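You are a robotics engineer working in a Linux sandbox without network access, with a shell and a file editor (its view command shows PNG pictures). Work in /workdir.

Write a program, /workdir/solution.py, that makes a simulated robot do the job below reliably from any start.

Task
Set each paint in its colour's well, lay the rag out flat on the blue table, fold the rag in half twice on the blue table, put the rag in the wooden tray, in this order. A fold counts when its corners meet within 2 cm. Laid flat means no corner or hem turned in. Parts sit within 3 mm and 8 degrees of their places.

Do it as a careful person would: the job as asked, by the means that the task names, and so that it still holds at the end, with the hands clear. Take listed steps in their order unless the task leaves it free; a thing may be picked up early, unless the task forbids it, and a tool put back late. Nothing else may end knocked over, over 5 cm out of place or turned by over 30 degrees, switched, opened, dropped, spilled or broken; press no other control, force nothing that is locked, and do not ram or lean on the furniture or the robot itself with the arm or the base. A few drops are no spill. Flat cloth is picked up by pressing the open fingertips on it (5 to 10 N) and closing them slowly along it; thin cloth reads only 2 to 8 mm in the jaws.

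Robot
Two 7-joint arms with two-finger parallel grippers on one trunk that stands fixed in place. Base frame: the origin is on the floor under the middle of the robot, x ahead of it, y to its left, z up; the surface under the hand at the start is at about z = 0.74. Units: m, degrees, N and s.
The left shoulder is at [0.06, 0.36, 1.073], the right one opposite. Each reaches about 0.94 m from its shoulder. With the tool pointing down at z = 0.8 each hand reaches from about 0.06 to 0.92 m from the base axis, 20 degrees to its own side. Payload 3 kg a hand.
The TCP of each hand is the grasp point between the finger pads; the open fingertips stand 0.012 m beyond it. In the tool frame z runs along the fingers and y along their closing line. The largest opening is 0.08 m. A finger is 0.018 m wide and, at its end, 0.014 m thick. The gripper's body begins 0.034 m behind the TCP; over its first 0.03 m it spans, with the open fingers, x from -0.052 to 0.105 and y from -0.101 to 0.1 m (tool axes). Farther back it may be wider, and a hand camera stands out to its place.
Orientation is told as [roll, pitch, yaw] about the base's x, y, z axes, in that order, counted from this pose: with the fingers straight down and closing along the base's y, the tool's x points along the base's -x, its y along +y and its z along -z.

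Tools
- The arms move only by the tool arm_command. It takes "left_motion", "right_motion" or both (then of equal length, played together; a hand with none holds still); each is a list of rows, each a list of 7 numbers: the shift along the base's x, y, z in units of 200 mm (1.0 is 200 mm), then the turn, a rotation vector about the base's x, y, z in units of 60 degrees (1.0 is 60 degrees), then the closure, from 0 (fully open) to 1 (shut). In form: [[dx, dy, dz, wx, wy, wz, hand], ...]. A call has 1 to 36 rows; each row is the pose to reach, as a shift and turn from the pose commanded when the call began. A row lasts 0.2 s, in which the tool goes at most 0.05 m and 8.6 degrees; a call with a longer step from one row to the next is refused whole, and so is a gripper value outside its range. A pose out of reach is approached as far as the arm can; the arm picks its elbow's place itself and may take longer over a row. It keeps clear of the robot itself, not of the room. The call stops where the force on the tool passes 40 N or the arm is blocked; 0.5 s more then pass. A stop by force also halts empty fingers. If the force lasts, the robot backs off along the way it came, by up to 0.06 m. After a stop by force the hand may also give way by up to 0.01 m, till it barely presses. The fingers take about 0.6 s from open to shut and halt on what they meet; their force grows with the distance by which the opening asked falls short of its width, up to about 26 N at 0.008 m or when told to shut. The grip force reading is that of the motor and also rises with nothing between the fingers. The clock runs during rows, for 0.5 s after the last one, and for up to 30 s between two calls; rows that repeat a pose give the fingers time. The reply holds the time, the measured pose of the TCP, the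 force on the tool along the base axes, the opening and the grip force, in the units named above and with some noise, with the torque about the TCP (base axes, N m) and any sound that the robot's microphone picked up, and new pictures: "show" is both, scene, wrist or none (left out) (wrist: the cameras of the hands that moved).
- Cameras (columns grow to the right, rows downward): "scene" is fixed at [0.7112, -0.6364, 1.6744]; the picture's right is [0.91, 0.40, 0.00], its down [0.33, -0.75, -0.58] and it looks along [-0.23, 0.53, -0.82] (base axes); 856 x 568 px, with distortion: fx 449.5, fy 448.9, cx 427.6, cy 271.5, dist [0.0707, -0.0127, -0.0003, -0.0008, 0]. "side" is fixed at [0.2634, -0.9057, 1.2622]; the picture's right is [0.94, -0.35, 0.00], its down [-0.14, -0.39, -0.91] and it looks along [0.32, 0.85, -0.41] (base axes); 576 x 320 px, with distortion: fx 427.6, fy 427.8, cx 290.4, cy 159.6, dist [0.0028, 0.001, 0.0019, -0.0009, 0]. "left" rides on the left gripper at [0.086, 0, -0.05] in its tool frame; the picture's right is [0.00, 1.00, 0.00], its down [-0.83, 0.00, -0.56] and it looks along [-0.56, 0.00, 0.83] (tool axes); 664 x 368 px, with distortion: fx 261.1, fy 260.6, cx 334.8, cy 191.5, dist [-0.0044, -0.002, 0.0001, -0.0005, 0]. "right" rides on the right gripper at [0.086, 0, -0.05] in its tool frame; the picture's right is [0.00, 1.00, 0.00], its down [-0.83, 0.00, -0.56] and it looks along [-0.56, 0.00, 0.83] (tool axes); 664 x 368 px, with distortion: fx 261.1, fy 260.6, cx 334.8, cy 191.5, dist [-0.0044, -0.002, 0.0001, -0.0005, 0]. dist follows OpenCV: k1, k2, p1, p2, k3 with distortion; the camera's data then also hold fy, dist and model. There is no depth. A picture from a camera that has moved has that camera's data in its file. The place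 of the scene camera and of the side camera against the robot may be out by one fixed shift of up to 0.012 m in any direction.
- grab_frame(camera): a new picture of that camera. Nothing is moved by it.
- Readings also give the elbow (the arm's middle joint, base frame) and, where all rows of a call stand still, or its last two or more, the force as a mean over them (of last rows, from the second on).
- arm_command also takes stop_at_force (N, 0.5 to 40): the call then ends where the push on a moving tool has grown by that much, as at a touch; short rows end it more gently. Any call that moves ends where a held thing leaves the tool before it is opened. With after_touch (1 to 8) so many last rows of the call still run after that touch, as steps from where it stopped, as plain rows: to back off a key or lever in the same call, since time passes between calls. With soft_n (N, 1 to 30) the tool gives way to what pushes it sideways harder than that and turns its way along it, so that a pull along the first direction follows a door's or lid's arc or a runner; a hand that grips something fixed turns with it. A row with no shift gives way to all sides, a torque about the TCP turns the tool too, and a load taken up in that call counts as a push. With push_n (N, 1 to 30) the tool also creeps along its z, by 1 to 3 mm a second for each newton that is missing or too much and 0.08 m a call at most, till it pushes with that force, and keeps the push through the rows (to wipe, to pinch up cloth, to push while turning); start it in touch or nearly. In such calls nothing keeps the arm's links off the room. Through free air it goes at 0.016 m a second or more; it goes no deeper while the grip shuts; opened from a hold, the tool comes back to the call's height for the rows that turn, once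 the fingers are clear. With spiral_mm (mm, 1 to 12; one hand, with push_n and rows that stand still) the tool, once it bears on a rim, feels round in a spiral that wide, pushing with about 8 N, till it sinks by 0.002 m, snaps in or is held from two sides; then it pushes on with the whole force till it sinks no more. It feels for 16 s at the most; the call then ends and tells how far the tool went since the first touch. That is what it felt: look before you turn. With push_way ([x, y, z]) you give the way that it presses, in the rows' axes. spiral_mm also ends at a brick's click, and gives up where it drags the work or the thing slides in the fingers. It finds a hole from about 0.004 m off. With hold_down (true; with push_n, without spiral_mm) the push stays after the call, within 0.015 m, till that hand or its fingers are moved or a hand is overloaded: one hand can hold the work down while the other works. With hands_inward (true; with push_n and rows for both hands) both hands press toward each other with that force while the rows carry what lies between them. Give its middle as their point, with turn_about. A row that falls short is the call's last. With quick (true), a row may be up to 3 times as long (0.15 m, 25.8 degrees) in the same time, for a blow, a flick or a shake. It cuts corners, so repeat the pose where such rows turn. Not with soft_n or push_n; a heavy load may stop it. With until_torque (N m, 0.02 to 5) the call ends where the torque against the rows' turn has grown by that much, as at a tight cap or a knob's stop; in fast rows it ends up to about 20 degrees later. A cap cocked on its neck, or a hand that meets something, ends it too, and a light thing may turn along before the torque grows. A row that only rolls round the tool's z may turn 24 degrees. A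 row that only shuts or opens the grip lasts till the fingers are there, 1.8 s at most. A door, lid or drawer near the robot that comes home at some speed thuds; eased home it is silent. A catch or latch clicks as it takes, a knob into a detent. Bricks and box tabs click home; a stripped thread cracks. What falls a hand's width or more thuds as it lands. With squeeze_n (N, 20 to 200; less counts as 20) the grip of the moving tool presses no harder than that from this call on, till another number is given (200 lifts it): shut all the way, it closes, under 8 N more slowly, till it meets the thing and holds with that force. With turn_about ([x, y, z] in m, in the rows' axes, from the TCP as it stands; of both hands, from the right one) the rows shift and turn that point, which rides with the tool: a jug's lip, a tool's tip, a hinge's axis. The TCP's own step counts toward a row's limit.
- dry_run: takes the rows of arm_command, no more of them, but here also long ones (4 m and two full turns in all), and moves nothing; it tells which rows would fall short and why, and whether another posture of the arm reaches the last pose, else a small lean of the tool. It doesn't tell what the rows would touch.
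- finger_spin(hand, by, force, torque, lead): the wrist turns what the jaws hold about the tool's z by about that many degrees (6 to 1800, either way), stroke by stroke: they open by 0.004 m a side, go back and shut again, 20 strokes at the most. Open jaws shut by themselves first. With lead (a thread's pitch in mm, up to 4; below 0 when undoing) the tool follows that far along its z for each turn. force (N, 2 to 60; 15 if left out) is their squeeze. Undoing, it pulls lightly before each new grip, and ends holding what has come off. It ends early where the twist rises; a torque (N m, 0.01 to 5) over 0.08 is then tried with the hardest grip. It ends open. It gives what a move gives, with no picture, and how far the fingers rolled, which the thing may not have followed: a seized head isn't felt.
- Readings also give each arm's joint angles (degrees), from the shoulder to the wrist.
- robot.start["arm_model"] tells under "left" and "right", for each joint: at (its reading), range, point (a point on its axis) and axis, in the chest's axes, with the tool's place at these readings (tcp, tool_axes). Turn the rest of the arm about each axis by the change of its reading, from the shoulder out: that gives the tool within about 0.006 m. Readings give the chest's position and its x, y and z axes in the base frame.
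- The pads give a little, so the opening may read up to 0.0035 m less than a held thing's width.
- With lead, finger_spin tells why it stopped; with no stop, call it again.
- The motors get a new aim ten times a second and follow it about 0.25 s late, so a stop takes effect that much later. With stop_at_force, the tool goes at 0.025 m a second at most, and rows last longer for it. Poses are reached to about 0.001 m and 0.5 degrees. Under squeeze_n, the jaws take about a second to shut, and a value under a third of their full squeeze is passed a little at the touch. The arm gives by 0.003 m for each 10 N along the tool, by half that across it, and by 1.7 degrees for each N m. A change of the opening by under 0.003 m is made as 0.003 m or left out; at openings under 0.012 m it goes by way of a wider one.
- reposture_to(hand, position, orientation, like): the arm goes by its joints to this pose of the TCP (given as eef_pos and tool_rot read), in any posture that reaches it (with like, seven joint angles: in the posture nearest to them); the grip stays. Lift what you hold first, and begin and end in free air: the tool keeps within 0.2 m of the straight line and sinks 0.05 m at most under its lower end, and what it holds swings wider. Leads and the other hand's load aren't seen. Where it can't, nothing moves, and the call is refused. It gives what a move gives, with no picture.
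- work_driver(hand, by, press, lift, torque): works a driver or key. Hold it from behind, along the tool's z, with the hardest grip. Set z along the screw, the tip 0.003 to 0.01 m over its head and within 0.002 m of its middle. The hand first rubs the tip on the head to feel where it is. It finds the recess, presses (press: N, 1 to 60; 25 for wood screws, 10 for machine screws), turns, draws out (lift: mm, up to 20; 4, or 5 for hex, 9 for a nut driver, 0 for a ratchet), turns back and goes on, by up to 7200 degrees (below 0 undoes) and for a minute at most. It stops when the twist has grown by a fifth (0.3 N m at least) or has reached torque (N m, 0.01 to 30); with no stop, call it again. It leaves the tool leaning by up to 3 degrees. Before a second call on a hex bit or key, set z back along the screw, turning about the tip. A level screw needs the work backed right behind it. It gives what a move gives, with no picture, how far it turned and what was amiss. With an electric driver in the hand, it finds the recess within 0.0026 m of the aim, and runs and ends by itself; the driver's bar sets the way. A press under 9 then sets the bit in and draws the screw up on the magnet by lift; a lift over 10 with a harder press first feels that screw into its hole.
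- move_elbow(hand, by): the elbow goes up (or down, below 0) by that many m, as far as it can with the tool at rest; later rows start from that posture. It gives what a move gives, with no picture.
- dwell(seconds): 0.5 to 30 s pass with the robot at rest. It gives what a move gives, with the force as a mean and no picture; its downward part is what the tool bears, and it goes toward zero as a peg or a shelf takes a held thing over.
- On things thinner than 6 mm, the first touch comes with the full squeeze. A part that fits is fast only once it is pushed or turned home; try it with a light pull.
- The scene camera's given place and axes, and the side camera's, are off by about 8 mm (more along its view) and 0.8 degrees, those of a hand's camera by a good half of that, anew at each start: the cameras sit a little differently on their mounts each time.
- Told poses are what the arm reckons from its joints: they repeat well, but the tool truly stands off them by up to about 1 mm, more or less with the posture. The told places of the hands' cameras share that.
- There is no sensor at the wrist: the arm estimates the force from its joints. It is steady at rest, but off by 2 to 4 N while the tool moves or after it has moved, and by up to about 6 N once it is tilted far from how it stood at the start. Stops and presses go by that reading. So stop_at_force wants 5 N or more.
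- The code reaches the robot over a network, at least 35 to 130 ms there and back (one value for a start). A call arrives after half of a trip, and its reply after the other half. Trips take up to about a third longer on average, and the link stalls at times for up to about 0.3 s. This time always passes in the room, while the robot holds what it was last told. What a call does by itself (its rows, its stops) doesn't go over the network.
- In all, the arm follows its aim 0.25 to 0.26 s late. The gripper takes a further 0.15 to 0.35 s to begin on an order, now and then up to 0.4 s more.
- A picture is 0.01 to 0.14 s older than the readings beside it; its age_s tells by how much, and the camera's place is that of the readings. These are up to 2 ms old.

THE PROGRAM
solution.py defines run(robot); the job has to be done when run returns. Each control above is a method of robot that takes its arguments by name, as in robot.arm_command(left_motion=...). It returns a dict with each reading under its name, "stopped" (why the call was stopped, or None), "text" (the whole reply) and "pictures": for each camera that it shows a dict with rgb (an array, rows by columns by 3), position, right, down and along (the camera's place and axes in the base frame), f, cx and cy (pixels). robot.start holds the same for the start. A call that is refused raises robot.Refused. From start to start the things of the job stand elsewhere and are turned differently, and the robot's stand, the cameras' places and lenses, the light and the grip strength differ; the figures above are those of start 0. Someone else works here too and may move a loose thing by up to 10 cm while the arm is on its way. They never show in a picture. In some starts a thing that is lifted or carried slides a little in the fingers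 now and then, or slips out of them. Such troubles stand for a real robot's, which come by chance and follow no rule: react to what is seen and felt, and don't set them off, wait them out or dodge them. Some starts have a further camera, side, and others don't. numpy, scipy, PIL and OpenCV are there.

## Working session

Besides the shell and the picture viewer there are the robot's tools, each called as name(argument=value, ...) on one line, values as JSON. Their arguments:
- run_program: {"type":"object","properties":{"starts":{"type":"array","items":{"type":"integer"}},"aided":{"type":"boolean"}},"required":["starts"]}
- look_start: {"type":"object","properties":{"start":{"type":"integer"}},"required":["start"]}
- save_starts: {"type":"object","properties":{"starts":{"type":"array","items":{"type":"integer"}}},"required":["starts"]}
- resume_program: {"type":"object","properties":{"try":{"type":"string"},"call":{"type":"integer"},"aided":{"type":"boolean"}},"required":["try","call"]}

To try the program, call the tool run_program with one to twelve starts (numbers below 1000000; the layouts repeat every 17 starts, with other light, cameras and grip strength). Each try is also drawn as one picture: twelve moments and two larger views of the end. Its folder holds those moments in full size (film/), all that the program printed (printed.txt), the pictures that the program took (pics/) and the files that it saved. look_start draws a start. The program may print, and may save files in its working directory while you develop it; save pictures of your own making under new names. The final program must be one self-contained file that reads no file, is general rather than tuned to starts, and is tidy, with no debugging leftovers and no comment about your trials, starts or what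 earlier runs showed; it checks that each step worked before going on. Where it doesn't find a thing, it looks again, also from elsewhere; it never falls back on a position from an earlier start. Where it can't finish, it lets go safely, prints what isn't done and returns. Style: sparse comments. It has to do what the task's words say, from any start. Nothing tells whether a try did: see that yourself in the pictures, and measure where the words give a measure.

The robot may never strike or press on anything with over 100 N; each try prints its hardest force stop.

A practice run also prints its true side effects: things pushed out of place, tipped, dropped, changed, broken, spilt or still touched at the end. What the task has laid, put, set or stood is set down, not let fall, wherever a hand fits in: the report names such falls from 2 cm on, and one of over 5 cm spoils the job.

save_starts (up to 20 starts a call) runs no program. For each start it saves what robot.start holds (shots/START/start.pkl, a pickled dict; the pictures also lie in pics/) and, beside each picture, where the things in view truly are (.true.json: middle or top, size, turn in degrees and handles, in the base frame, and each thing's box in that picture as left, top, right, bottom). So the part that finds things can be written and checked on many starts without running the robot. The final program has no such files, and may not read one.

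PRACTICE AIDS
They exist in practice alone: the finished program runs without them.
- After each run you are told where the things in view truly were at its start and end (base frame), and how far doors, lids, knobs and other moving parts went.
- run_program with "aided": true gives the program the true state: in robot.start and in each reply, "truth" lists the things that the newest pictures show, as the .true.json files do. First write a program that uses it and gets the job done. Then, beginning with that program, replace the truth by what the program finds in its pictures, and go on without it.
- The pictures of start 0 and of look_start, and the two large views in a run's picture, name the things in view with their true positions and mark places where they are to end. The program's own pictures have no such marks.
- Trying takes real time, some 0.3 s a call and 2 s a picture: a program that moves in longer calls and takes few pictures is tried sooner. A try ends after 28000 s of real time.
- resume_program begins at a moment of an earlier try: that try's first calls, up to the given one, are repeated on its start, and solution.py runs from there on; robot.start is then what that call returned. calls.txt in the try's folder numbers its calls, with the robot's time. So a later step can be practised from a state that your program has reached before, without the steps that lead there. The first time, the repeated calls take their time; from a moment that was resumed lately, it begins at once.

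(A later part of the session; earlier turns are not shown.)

View /workdir/dev/s_f1.png

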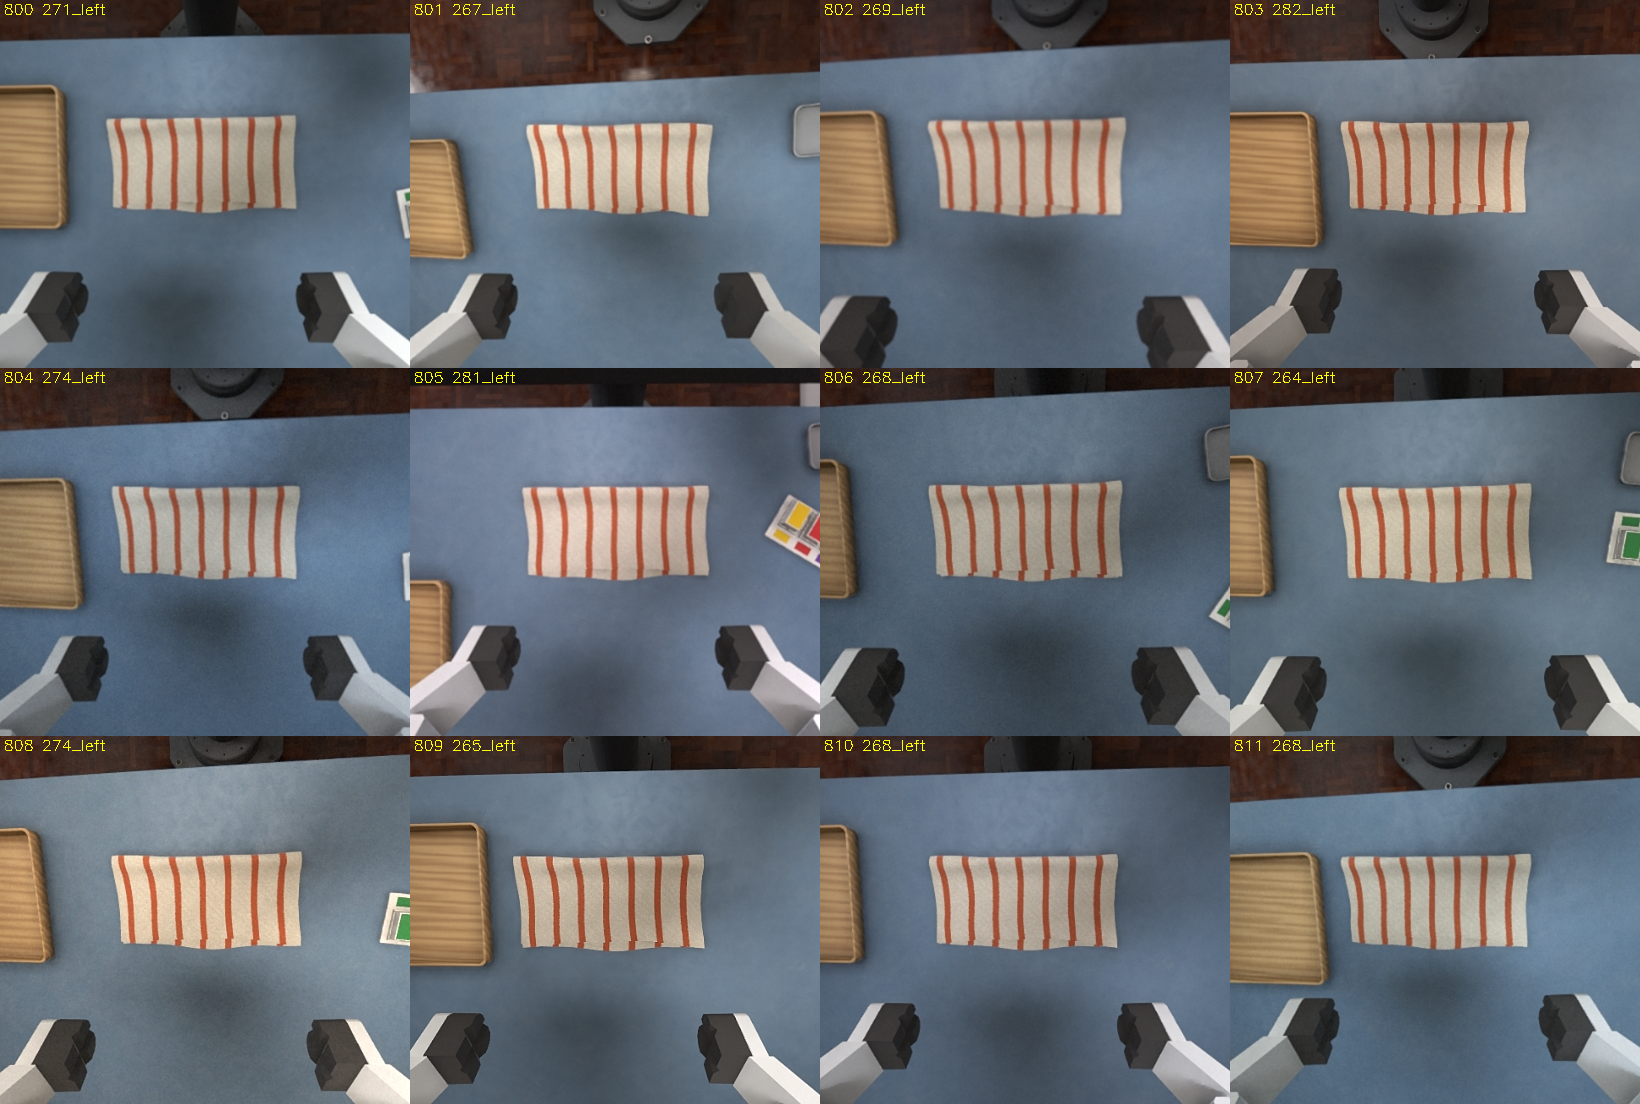

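View /workdir/dev/a_f2.png

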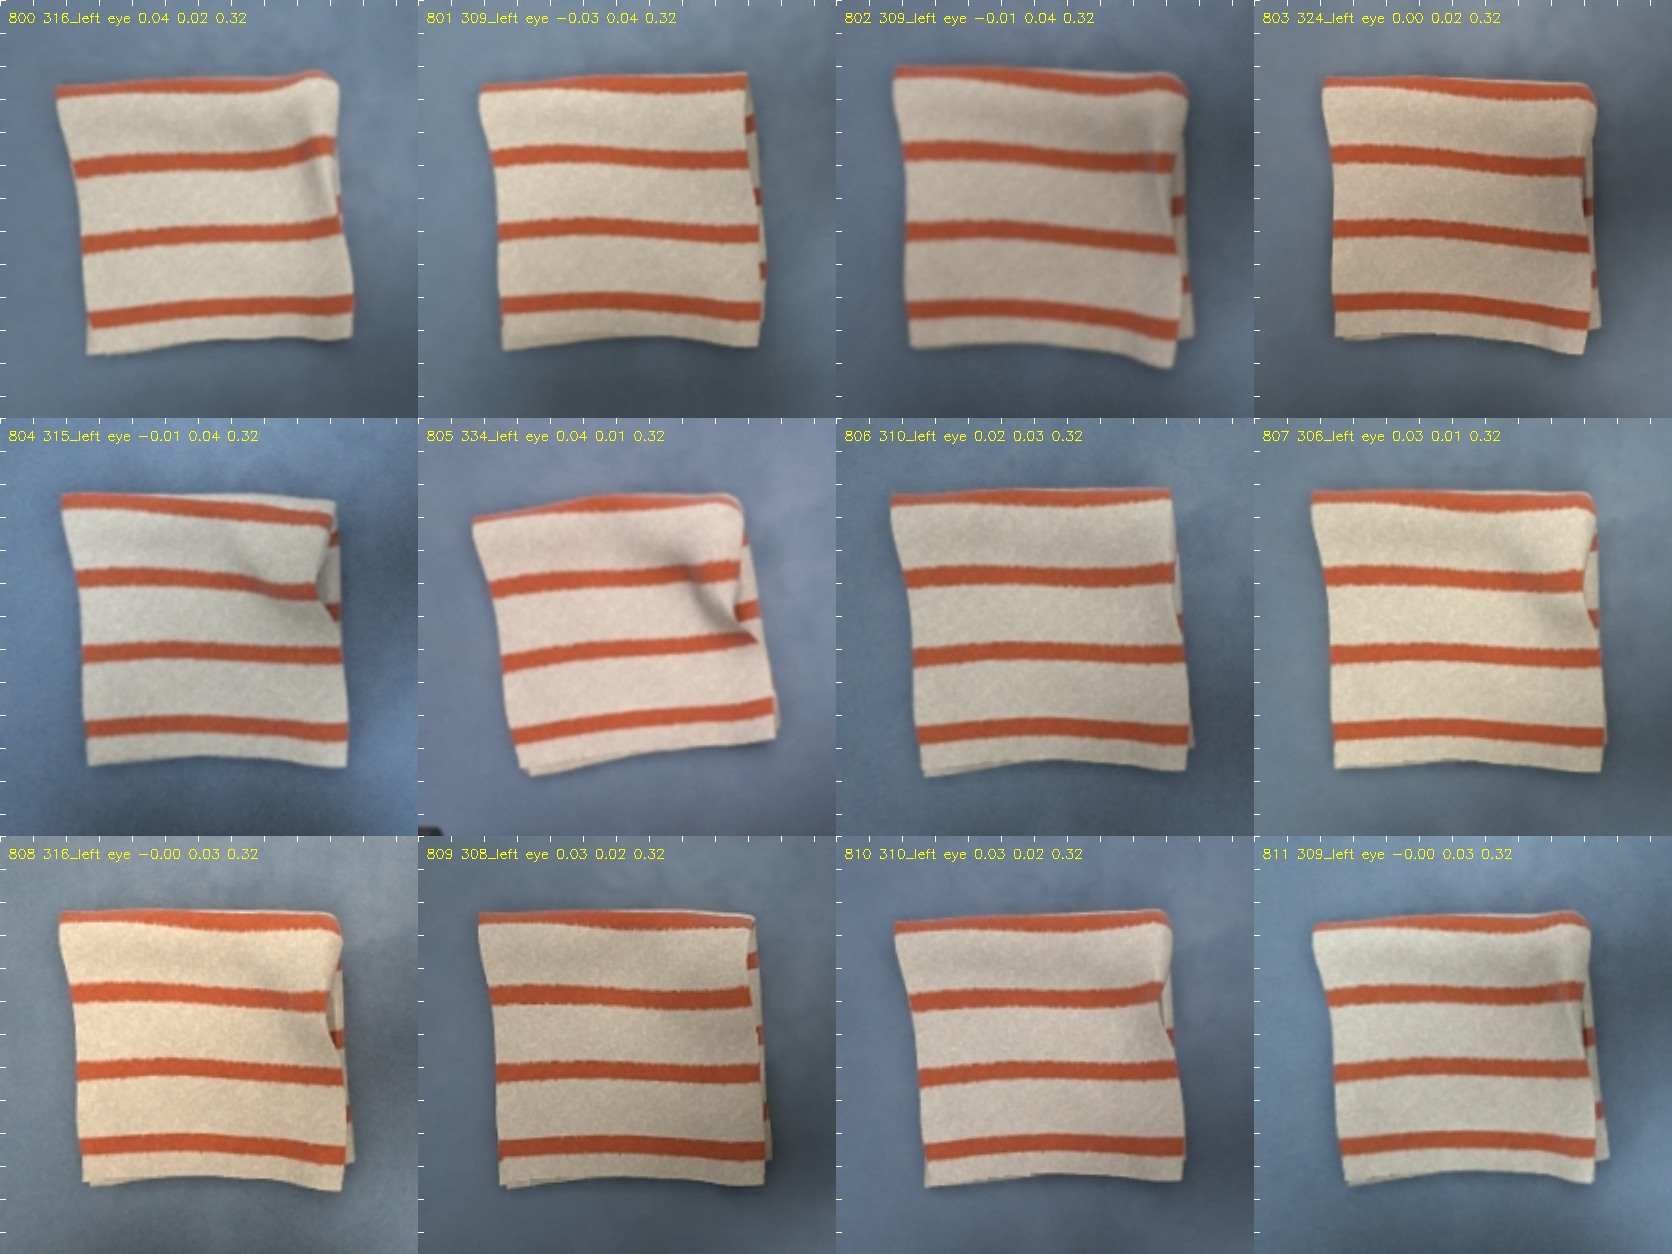

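View /workdir/dev/a_t.png

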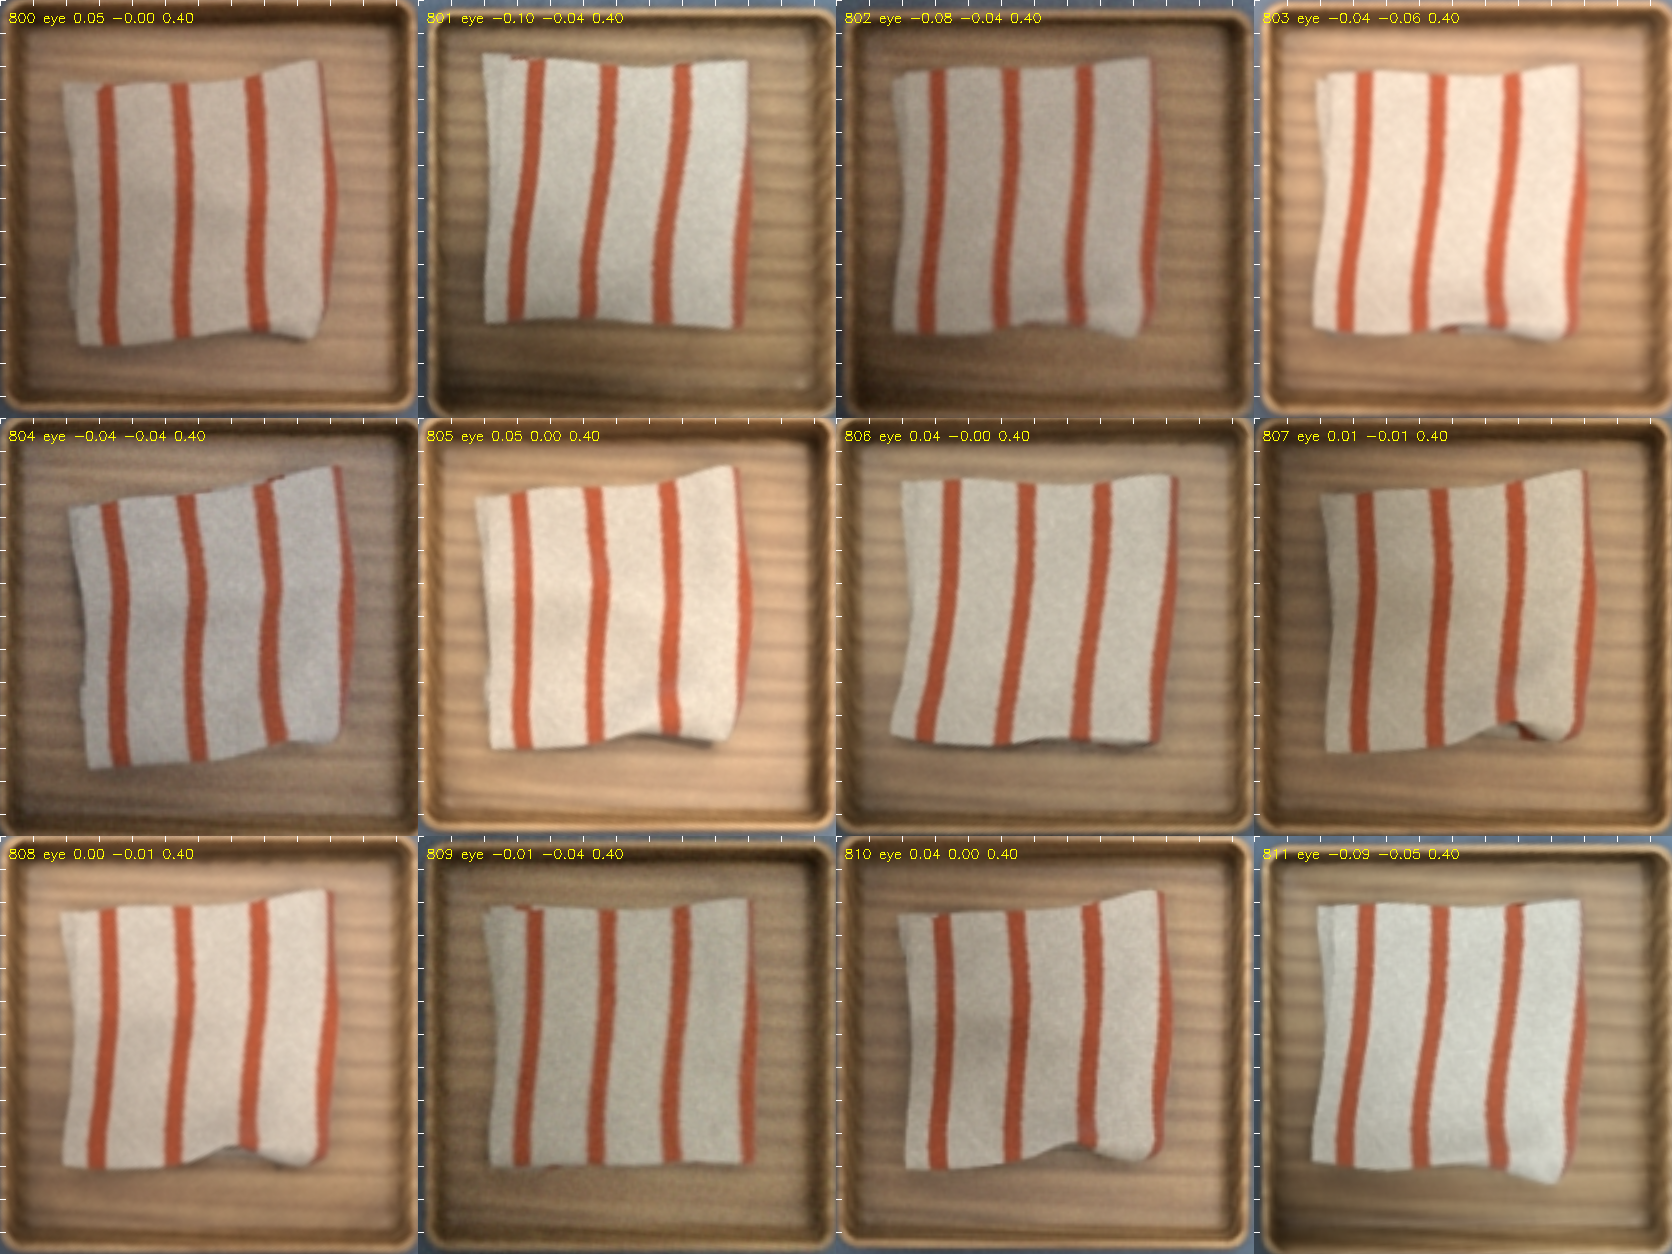

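```bash
cd /workdir && cat dev/mont.py; for s in 801 803 808; do echo $s; ls runs/087_start$s/pics/*.png | sed 's/.*\///' | head -42 | tr '\n' ' '; echo; done; cat src/paints.py | sed -n 150,363p
```

```text
import sys,pickle,cv2,numpy as np
# mont.py dir cols scale names...
d,cols,sc=sys.argv[1],int(sys.argv[2]),float(sys.argv[3])
ims=[]
for n in sys.argv[4:]:
    if n.endswith(('.png','.jpg')): im=cv2.imread(n if n.startswith('/') else f'{d}/{n}')
    else: im=pickle.load(open(f'{d}/p_{n}.pkl','rb'))['rgb'][...,::-1].copy()
    im=cv2.resize(im,None,fx=sc,fy=sc,interpolation=cv2.INTER_AREA if sc<1 else cv2.INTER_CUBIC)
    cv2.putText(im,n[-24:],(3,12),0,.45,(0,255,255),1); ims.append(im)
H=max(i.shape[0] for i in ims);W=max(i.shape[1] for i in ims)
ims=[cv2.copyMakeBorder(i,0,H-i.shape[0],0,W-i.shape[1],0) for i in ims]
while len(ims)%cols: ims.append(ims[0]*0)
cv2.imwrite('/workdir/dev/a.png',np.vstack([np.hstack(ims[i:i+cols]) for i in range(0,len(ims),cols)]))
801
000_left.png 000_right.png 000_scene.png 000_side.png 003_left.png 006_left.png 008_left.png 010_left.png 013_left.png 015_left.png 018_left.png 020_left.png 029_left.png 035_left.png 037_left.png 040_left.png 048_left.png 056_left.png 058_left.png 060_left.png 069_left.png 075_left.png 078_left.png 080_left.png 082_left.png 091_left.png 097_left.png 099_left.png 101_left.png 110_left.png 116_left.png 118_left.png 120_left.png 124_right.png 126_right.png 128_right.png 132_left.png 134_left.png 138_right.png 147_right.png 151_left.png 160_left.png 
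803
000_left.png 000_right.png 000_scene.png 000_side.png 003_left.png 006_left.png 008_left.png 011_left.png 013_left.png 016_left.png 018_left.png 021_left.png 029_left.png 037_left.png 039_left.png 042_left.png 050_left.png 058_left.png 060_left.png 063_left.png 071_left.png 079_left.png 081_left.png 084_left.png 092_left.png 100_left.png 102_left.png 104_left.png 113_left.png 119_left.png 121_left.png 123_left.png 125_left.png 128_left.png 130_left.png 132_left.png 134_left.png 137_left.png 140_right.png 142_right.png 145_right.png 148_left.png 
808
000_left.png 000_right.png 000_scene.png 000_side.png 003_left.png 006_left.png 008_left.png 011_left.png 013_left.png 016_left.png 018_left.png 021_left.png 029_left.png 037_left.png 039_left.png 042_left.png 050_left.png 057_left.png 059_left.png 062_left.png 070_left.png 077_left.png 079_left.png 082_left.png 084_left.png 086_left.png 089_left.png 091_left.png 100_left.png 106_left.png 108_left.png 110_left.png 119_left.png 126_left.png 128_left.png 130_left.png 134_right.png 136_right.png 140_left.png 142_left.png 145_right.png 155_right.png 
        for spot in SEARCH_SPOTS:
            view = rig.look('left', spot, 0.45, 0, 8)
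            patches = find_patches(view, 0.15)
            if len(patches) < 2:
                continue
            middle = np.mean([p.middle for p in patches.values()], 0)
            views = [view, rig.look('left', middle, 0.28, 60)]
            patches.update(find_patches(views[-1], 0.15))
            groups = [[p.middle for k, p in patches.items() if k[0] == kind] for kind in PATCH]
            if not all(groups):
                continue
            pans, swatches = (np.mean(g, 0) for g in groups)
            views += [rig.look('left', *where) for where in (
                (swatches, 0.17, 0), (pans, 0.13, 0, 34), ((pans + swatches) / 2, 0.26, -90))]
            error, left = calibrate(views)
            log('calib', error, left)
            if left > 0.0008:
                continue
            rig.camera_error['left'] = error
            for view in (View(v.picture, error) for v in views[1:]):
                patches = self.note(view)
                if whole_row(patches):
                    self.palette = Palette(view, patches)
            if self.palette:
                return
        raise Trouble("the paints and the palette weren't found")

    def search(self, key, spot):
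        """Looks for a patch, first round where it was last seen."""
        views = [(spot, 0.28, 0, 10), (self.palette.middle, 0.28, -90), (spot, 0.3, -70)]
        for where in views + [(s, 0.4, 0) for s in SEARCH_SPOTS]:
            view = self.rig.look('left', *where)
            if key in self.note(view) or (key[0] == 'pan' and self.sight(view, key[1], spot)):
                return
        raise Trouble(f"the {key[1]} {key[0]} wasn't found")

    def sight(self, view, colour, spot):
        """A paint near a spot; it may lean or lie on something."""
        patch = find_patches(view, 0.3).get(('pan', colour))
        if patch and np.linalg.norm(patch.middle - spot) < 0.14:
            self.pans[colour] = patch
            return patch
        return None

    def find_well(self, colour):
        for _ in range(4):
            spot = self.palette.middle
            patches = self.note(self.rig.look('left', spot, 0.18, easy_yaw('left', spot, self.palette.angle + 90)))
            if len(swatch_spots(patches)) < 3:
                self.search(('swatch', colour), spot)
            elif np.linalg.norm(self.palette.middle - spot) < 0.02:
                return

    def plan(self, colour, pose):
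        """The plainest grip that keeps clear of the other paints, and the paint's bearing when it is set down."""
        others, options = [p for c, p in self.pans.items() if c != colour], []
        angle = bearing(pose[1][:, 0])
        wells = [(self.palette.well(colour), self.palette.angle + turn) for turn in (90, -90)]
        for turn, shift, margin in itertools.product((90, -90, 0, 180), (0, 0.009, -0.009), (0.018, 0.007)):
            for spot, end in wells if turn % 180 else [(pose[0], angle)]:
                poses = pose, level(spot, end)
                grips = (Grip(pose, turn, shift, margin, pitch) for pitch in sorted(range(-14, 30, 2), key=abs))
                grip = next((g for g in grips if all(map(g.possible, poses))), None)
                if grip:
                    room = min(map(grip.wrist_room, poses))
                    cost = (20 * abs(grip.pitch) + 0.2 * abs(wrap(end - angle)) - min(room, 90) + 2000 * (room < 8)
                            + 200 * bool(shift) + 300 * (margin < 0.01) + 700 * (not grip.by_ends)
                            + sum(600 * (g.by_ends == grip.by_ends) + 400 * (g.kind == grip.kind) for g in self.failed[colour])
                            + 7e5 * grip.intrusion(pose, others))
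                    options.append((cost, grip, end))
        if not options:
            raise Trouble(f'the {colour} paint or its well is out of reach')
        return min(options, key=lambda option: option[0])[1:]

    def hover(self, colour, turn):
        """The hand's pose above a paint, were it level."""
        pose = level(self.pans[colour].middle, self.pans[colour].angle)
        point, axes = self.plan(colour, pose)[0].hand(pose)
        return at(point, 0.79 + 0.015 * bool(turn)), facing(bearing(-axes[:, 0]) + turn) if turn else axes

    def locate(self, colour):
        """The paint's pose, from a view from above and one from where the grip begins."""
        rig = self.rig
        for turn in (0, 0, 70, -70, 140, -140):
            aim = self.pans[colour].middle
            view = rig.look('left', aim, 0.17, bearing(-self.hover(colour, turn)[1][:, 0]), opening=0.062)
            self.note(view)
            first = self.sight(view, colour, aim)
            if not first:
                self.search(('pan', colour), aim)
            elif np.linalg.norm(first.middle - aim) < 0.03:
                rig.travel('left', *self.hover(colour, turn), over=0.79)
                second = find_patches(rig.view('left'), 0.3).get(('pan', colour))
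                if second:
                    top, axes, misfit = fit_pan([first, second])
                    log('pan', colour, top, np.degrees(np.arcsin(axes[2, :2])), bearing(axes[:, 0]), misfit)
                    if misfit < 0.0007 and np.linalg.norm(top[:2] - first.middle) < 0.008 and top[2] > PAN_TOP - 0.007:
                        upright = axes[2, 2] > np.cos(np.radians(4.5))
                        return view, (level(top, bearing(axes[:, 0]), top[2]) if upright else (top, axes))
        raise Trouble(f"the {colour} paint wasn't seen clearly")

    def take(self, grip, pose):
        """Where something stops the fingers a little short, the grip is that much shallower."""
        rig, (point, axes), up = self.rig, grip.hand(pose), pose[1][:, 2]
        rig.travel('left', point + 0.026 * up, axes, grip.opening, over=0.79)
        rig.move(left=(point, axes, None), stop_at_force=8)
        short = (rig.place('left') - point) @ up
        if short < 0.004:
            grip.height += short
            rig.grip(['left'], grip.width + 0.003)
            rig.grip(['left'], grip.width - 0.014, rest=2, squeeze_n=26)
            if self.holds(grip):
                return True
        self.let_go(grip)
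        return False

    def holds(self, grip):
        return abs(self.rig.gap('left') - grip.width) < 0.004

    def let_go(self, grip):
        rig = self.rig
        rig.grip(['left'], min(grip.opening, grip.width + 0.012), rest=1)
        rig.move(left=(rig.place('left') - 0.036 * rig.axes('left')[:, 2], None, None))

    def carry(self, colour, grip, pose):
        """Takes the paint over a place, low, so that it has no way to fall; False if it has slipped out."""
        rig, start, (point, axes) = self.rig, self.rig.place('left'), grip.hand(pose)
        if start[2] < PAN_CARRY_Z - 0.002:
            rig.move(left=(at(start, max(PAN_CARRY_Z, start[2] + 0.018)), None, None), step=0.015)
        if self.holds(grip):
            rig.move(left=(at(point, PAN_CARRY_Z), axes, None), step=0.02, rest=1)
        if not self.holds(grip):
            self.pans[colour].middle = (0.8 * rig.place('left') + 0.2 * start)[:2]
            return False
        self.pans[colour].middle, self.pans[colour].angle = pose[0][:2], bearing(pose[1][:, 0])
        return True

    def set_down(self, colour, grip, pose):
        if self.carry(colour, grip, pose):
            self.rig.move(left=(*grip.hand(pose), None), stop_at_force=6)

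    def put(self, colour, grip, source, angle):
        """Presses the paint home in its well; it goes back if the palette is no longer there."""
        rig, palette = self.rig, self.palette
        for tries_left in (3, 2, 1, 0):
            angle += wrap(palette.angle + 90 - angle, 180)
            pose = level(palette.well(colour), angle)
            if not self.carry(colour, grip, pose):
                return False
            patches = find_patches(rig.view('left'))
            log('over', np.round([np.linalg.norm(s - palette.swatch(c)) for c, s in swatch_spots(patches).items()], 4))
            if palette.confirmed(patches):
                break
            if not (tries_left and palette.update(patches, lone=True)):
                self.set_down(colour, grip, source)
                return False
        point, axes = grip.hand(pose)
        rig.move(left=(point - [0, 0, 0.001], axes, None), stop_at_force=6)
        log('touch', rig.place('left') - point)
        for feel in ({}, {'spiral_mm': 2}):
            if rig.place('left')[2] > point[2] + 0.0025 and self.holds(grip):
                rig.grip(['left'], None, rest=4, push_n=9, push_way=DOWN, **feel)
                log('seat', rig.place('left') - point)
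        return self.holds(grip)

    def set_paint(self, colour):
        """A paint whose ends are barred is first moved by its sides to where they are free."""
        for _ in range(7):
            self.find_well(colour)
            if colour not in self.pans:
                self.search(('pan', colour), self.palette.middle)
            view, pose = self.locate(colour)
            if self.palette.seats(colour, pose):
                return
            grip, angle = self.plan(colour, pose)
            log('grip', colour, grip.turn, grip.shift, round(grip.opening, 3), grip.pitch, angle)
            if not self.take(grip, pose):
                self.failed[colour].append(grip)
                continue
            self.failed[colour].clear()
            done = grip.by_ends and self.put(colour, grip, pose, angle)
            if not grip.by_ends:
                self.set_down(colour, grip, level(bare_spot(view, pose[0][:2]), angle, PAN_TOP - TRAY_FLOOR))
            self.let_go(grip)
            if done:
                return

    def unset(self):
        """The colours that don't sit down in their wells, as views from several sides tell."""
        palette, sights, seated = self.palette, {c: [] for c in COLOURS}, {}
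        self.find_well('red')
        middle = palette.middle + 0.025 * way(palette.angle + 90)
        for side, forward, turn in ((0.075, 0, 90), (-0.075, 0, 90), (0, 30, 90), (0, 25, 0), (0, -15, 90)):
            yaw = easy_yaw('left', middle, palette.angle + turn)
            view = self.rig.look('left', middle + side * way(yaw + 90), 0.19, yaw, forward)
            for (kind, c), patch in self.note(view).items():
                if kind == 'pan' and c not in seated:
                    sights[c].append(patch)
                    if np.linalg.norm(patch.eye - sights[c][0].eye) > 0.09:
                        seated[c] = palette.seats(c, fit_pan(sights[c])[:2])
            if len(seated) == len(COLOURS):
                break
        return [c for c in COLOURS if not seated.get(c)]

    def set_all(self):
        self.calibrate()
        todo = list(COLOURS)
        for _ in range(4):
            for colour in todo:
                self.set_paint(colour)
            todo = self.unset()
            if not todo:
                return
        raise Trouble('not in their wells: ' + ', '.join(todo))
```

```bash
cd /workdir && python dev/mont.py runs/087_start803/pics 4 0.6 100_left.png 102_left.png 104_left.png 113_left.png 119_left.png 121_left.png 123_left.png 125_left.png 128_left.png 130_left.png 132_left.png 134_left.png 137_left.png && cp dev/a.png dev/a1.png && python dev/mont.py runs/087_start808/pics 4 0.6 070_left.png 077_left.png 079_left.png 082_left.png 084_left.png 086_left.png 089_left.png 091_left.png 100_left.png  && cp dev/a.png dev/a2.png && python dev/mont.py runs/087_start801/pics 4 0.6 069_left.png 075_left.png 078_left.png 080_left.png 082_left.png 091_left.png && python - <<'E'
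import cv2,numpy as np
cv2.imwrite('/workdir/dev/a.png',np.vstack([cv2.imread(f'/workdir/dev/{n}.png') for n in ('a1','a2','a')]))
E
```

```text
(no output)
```

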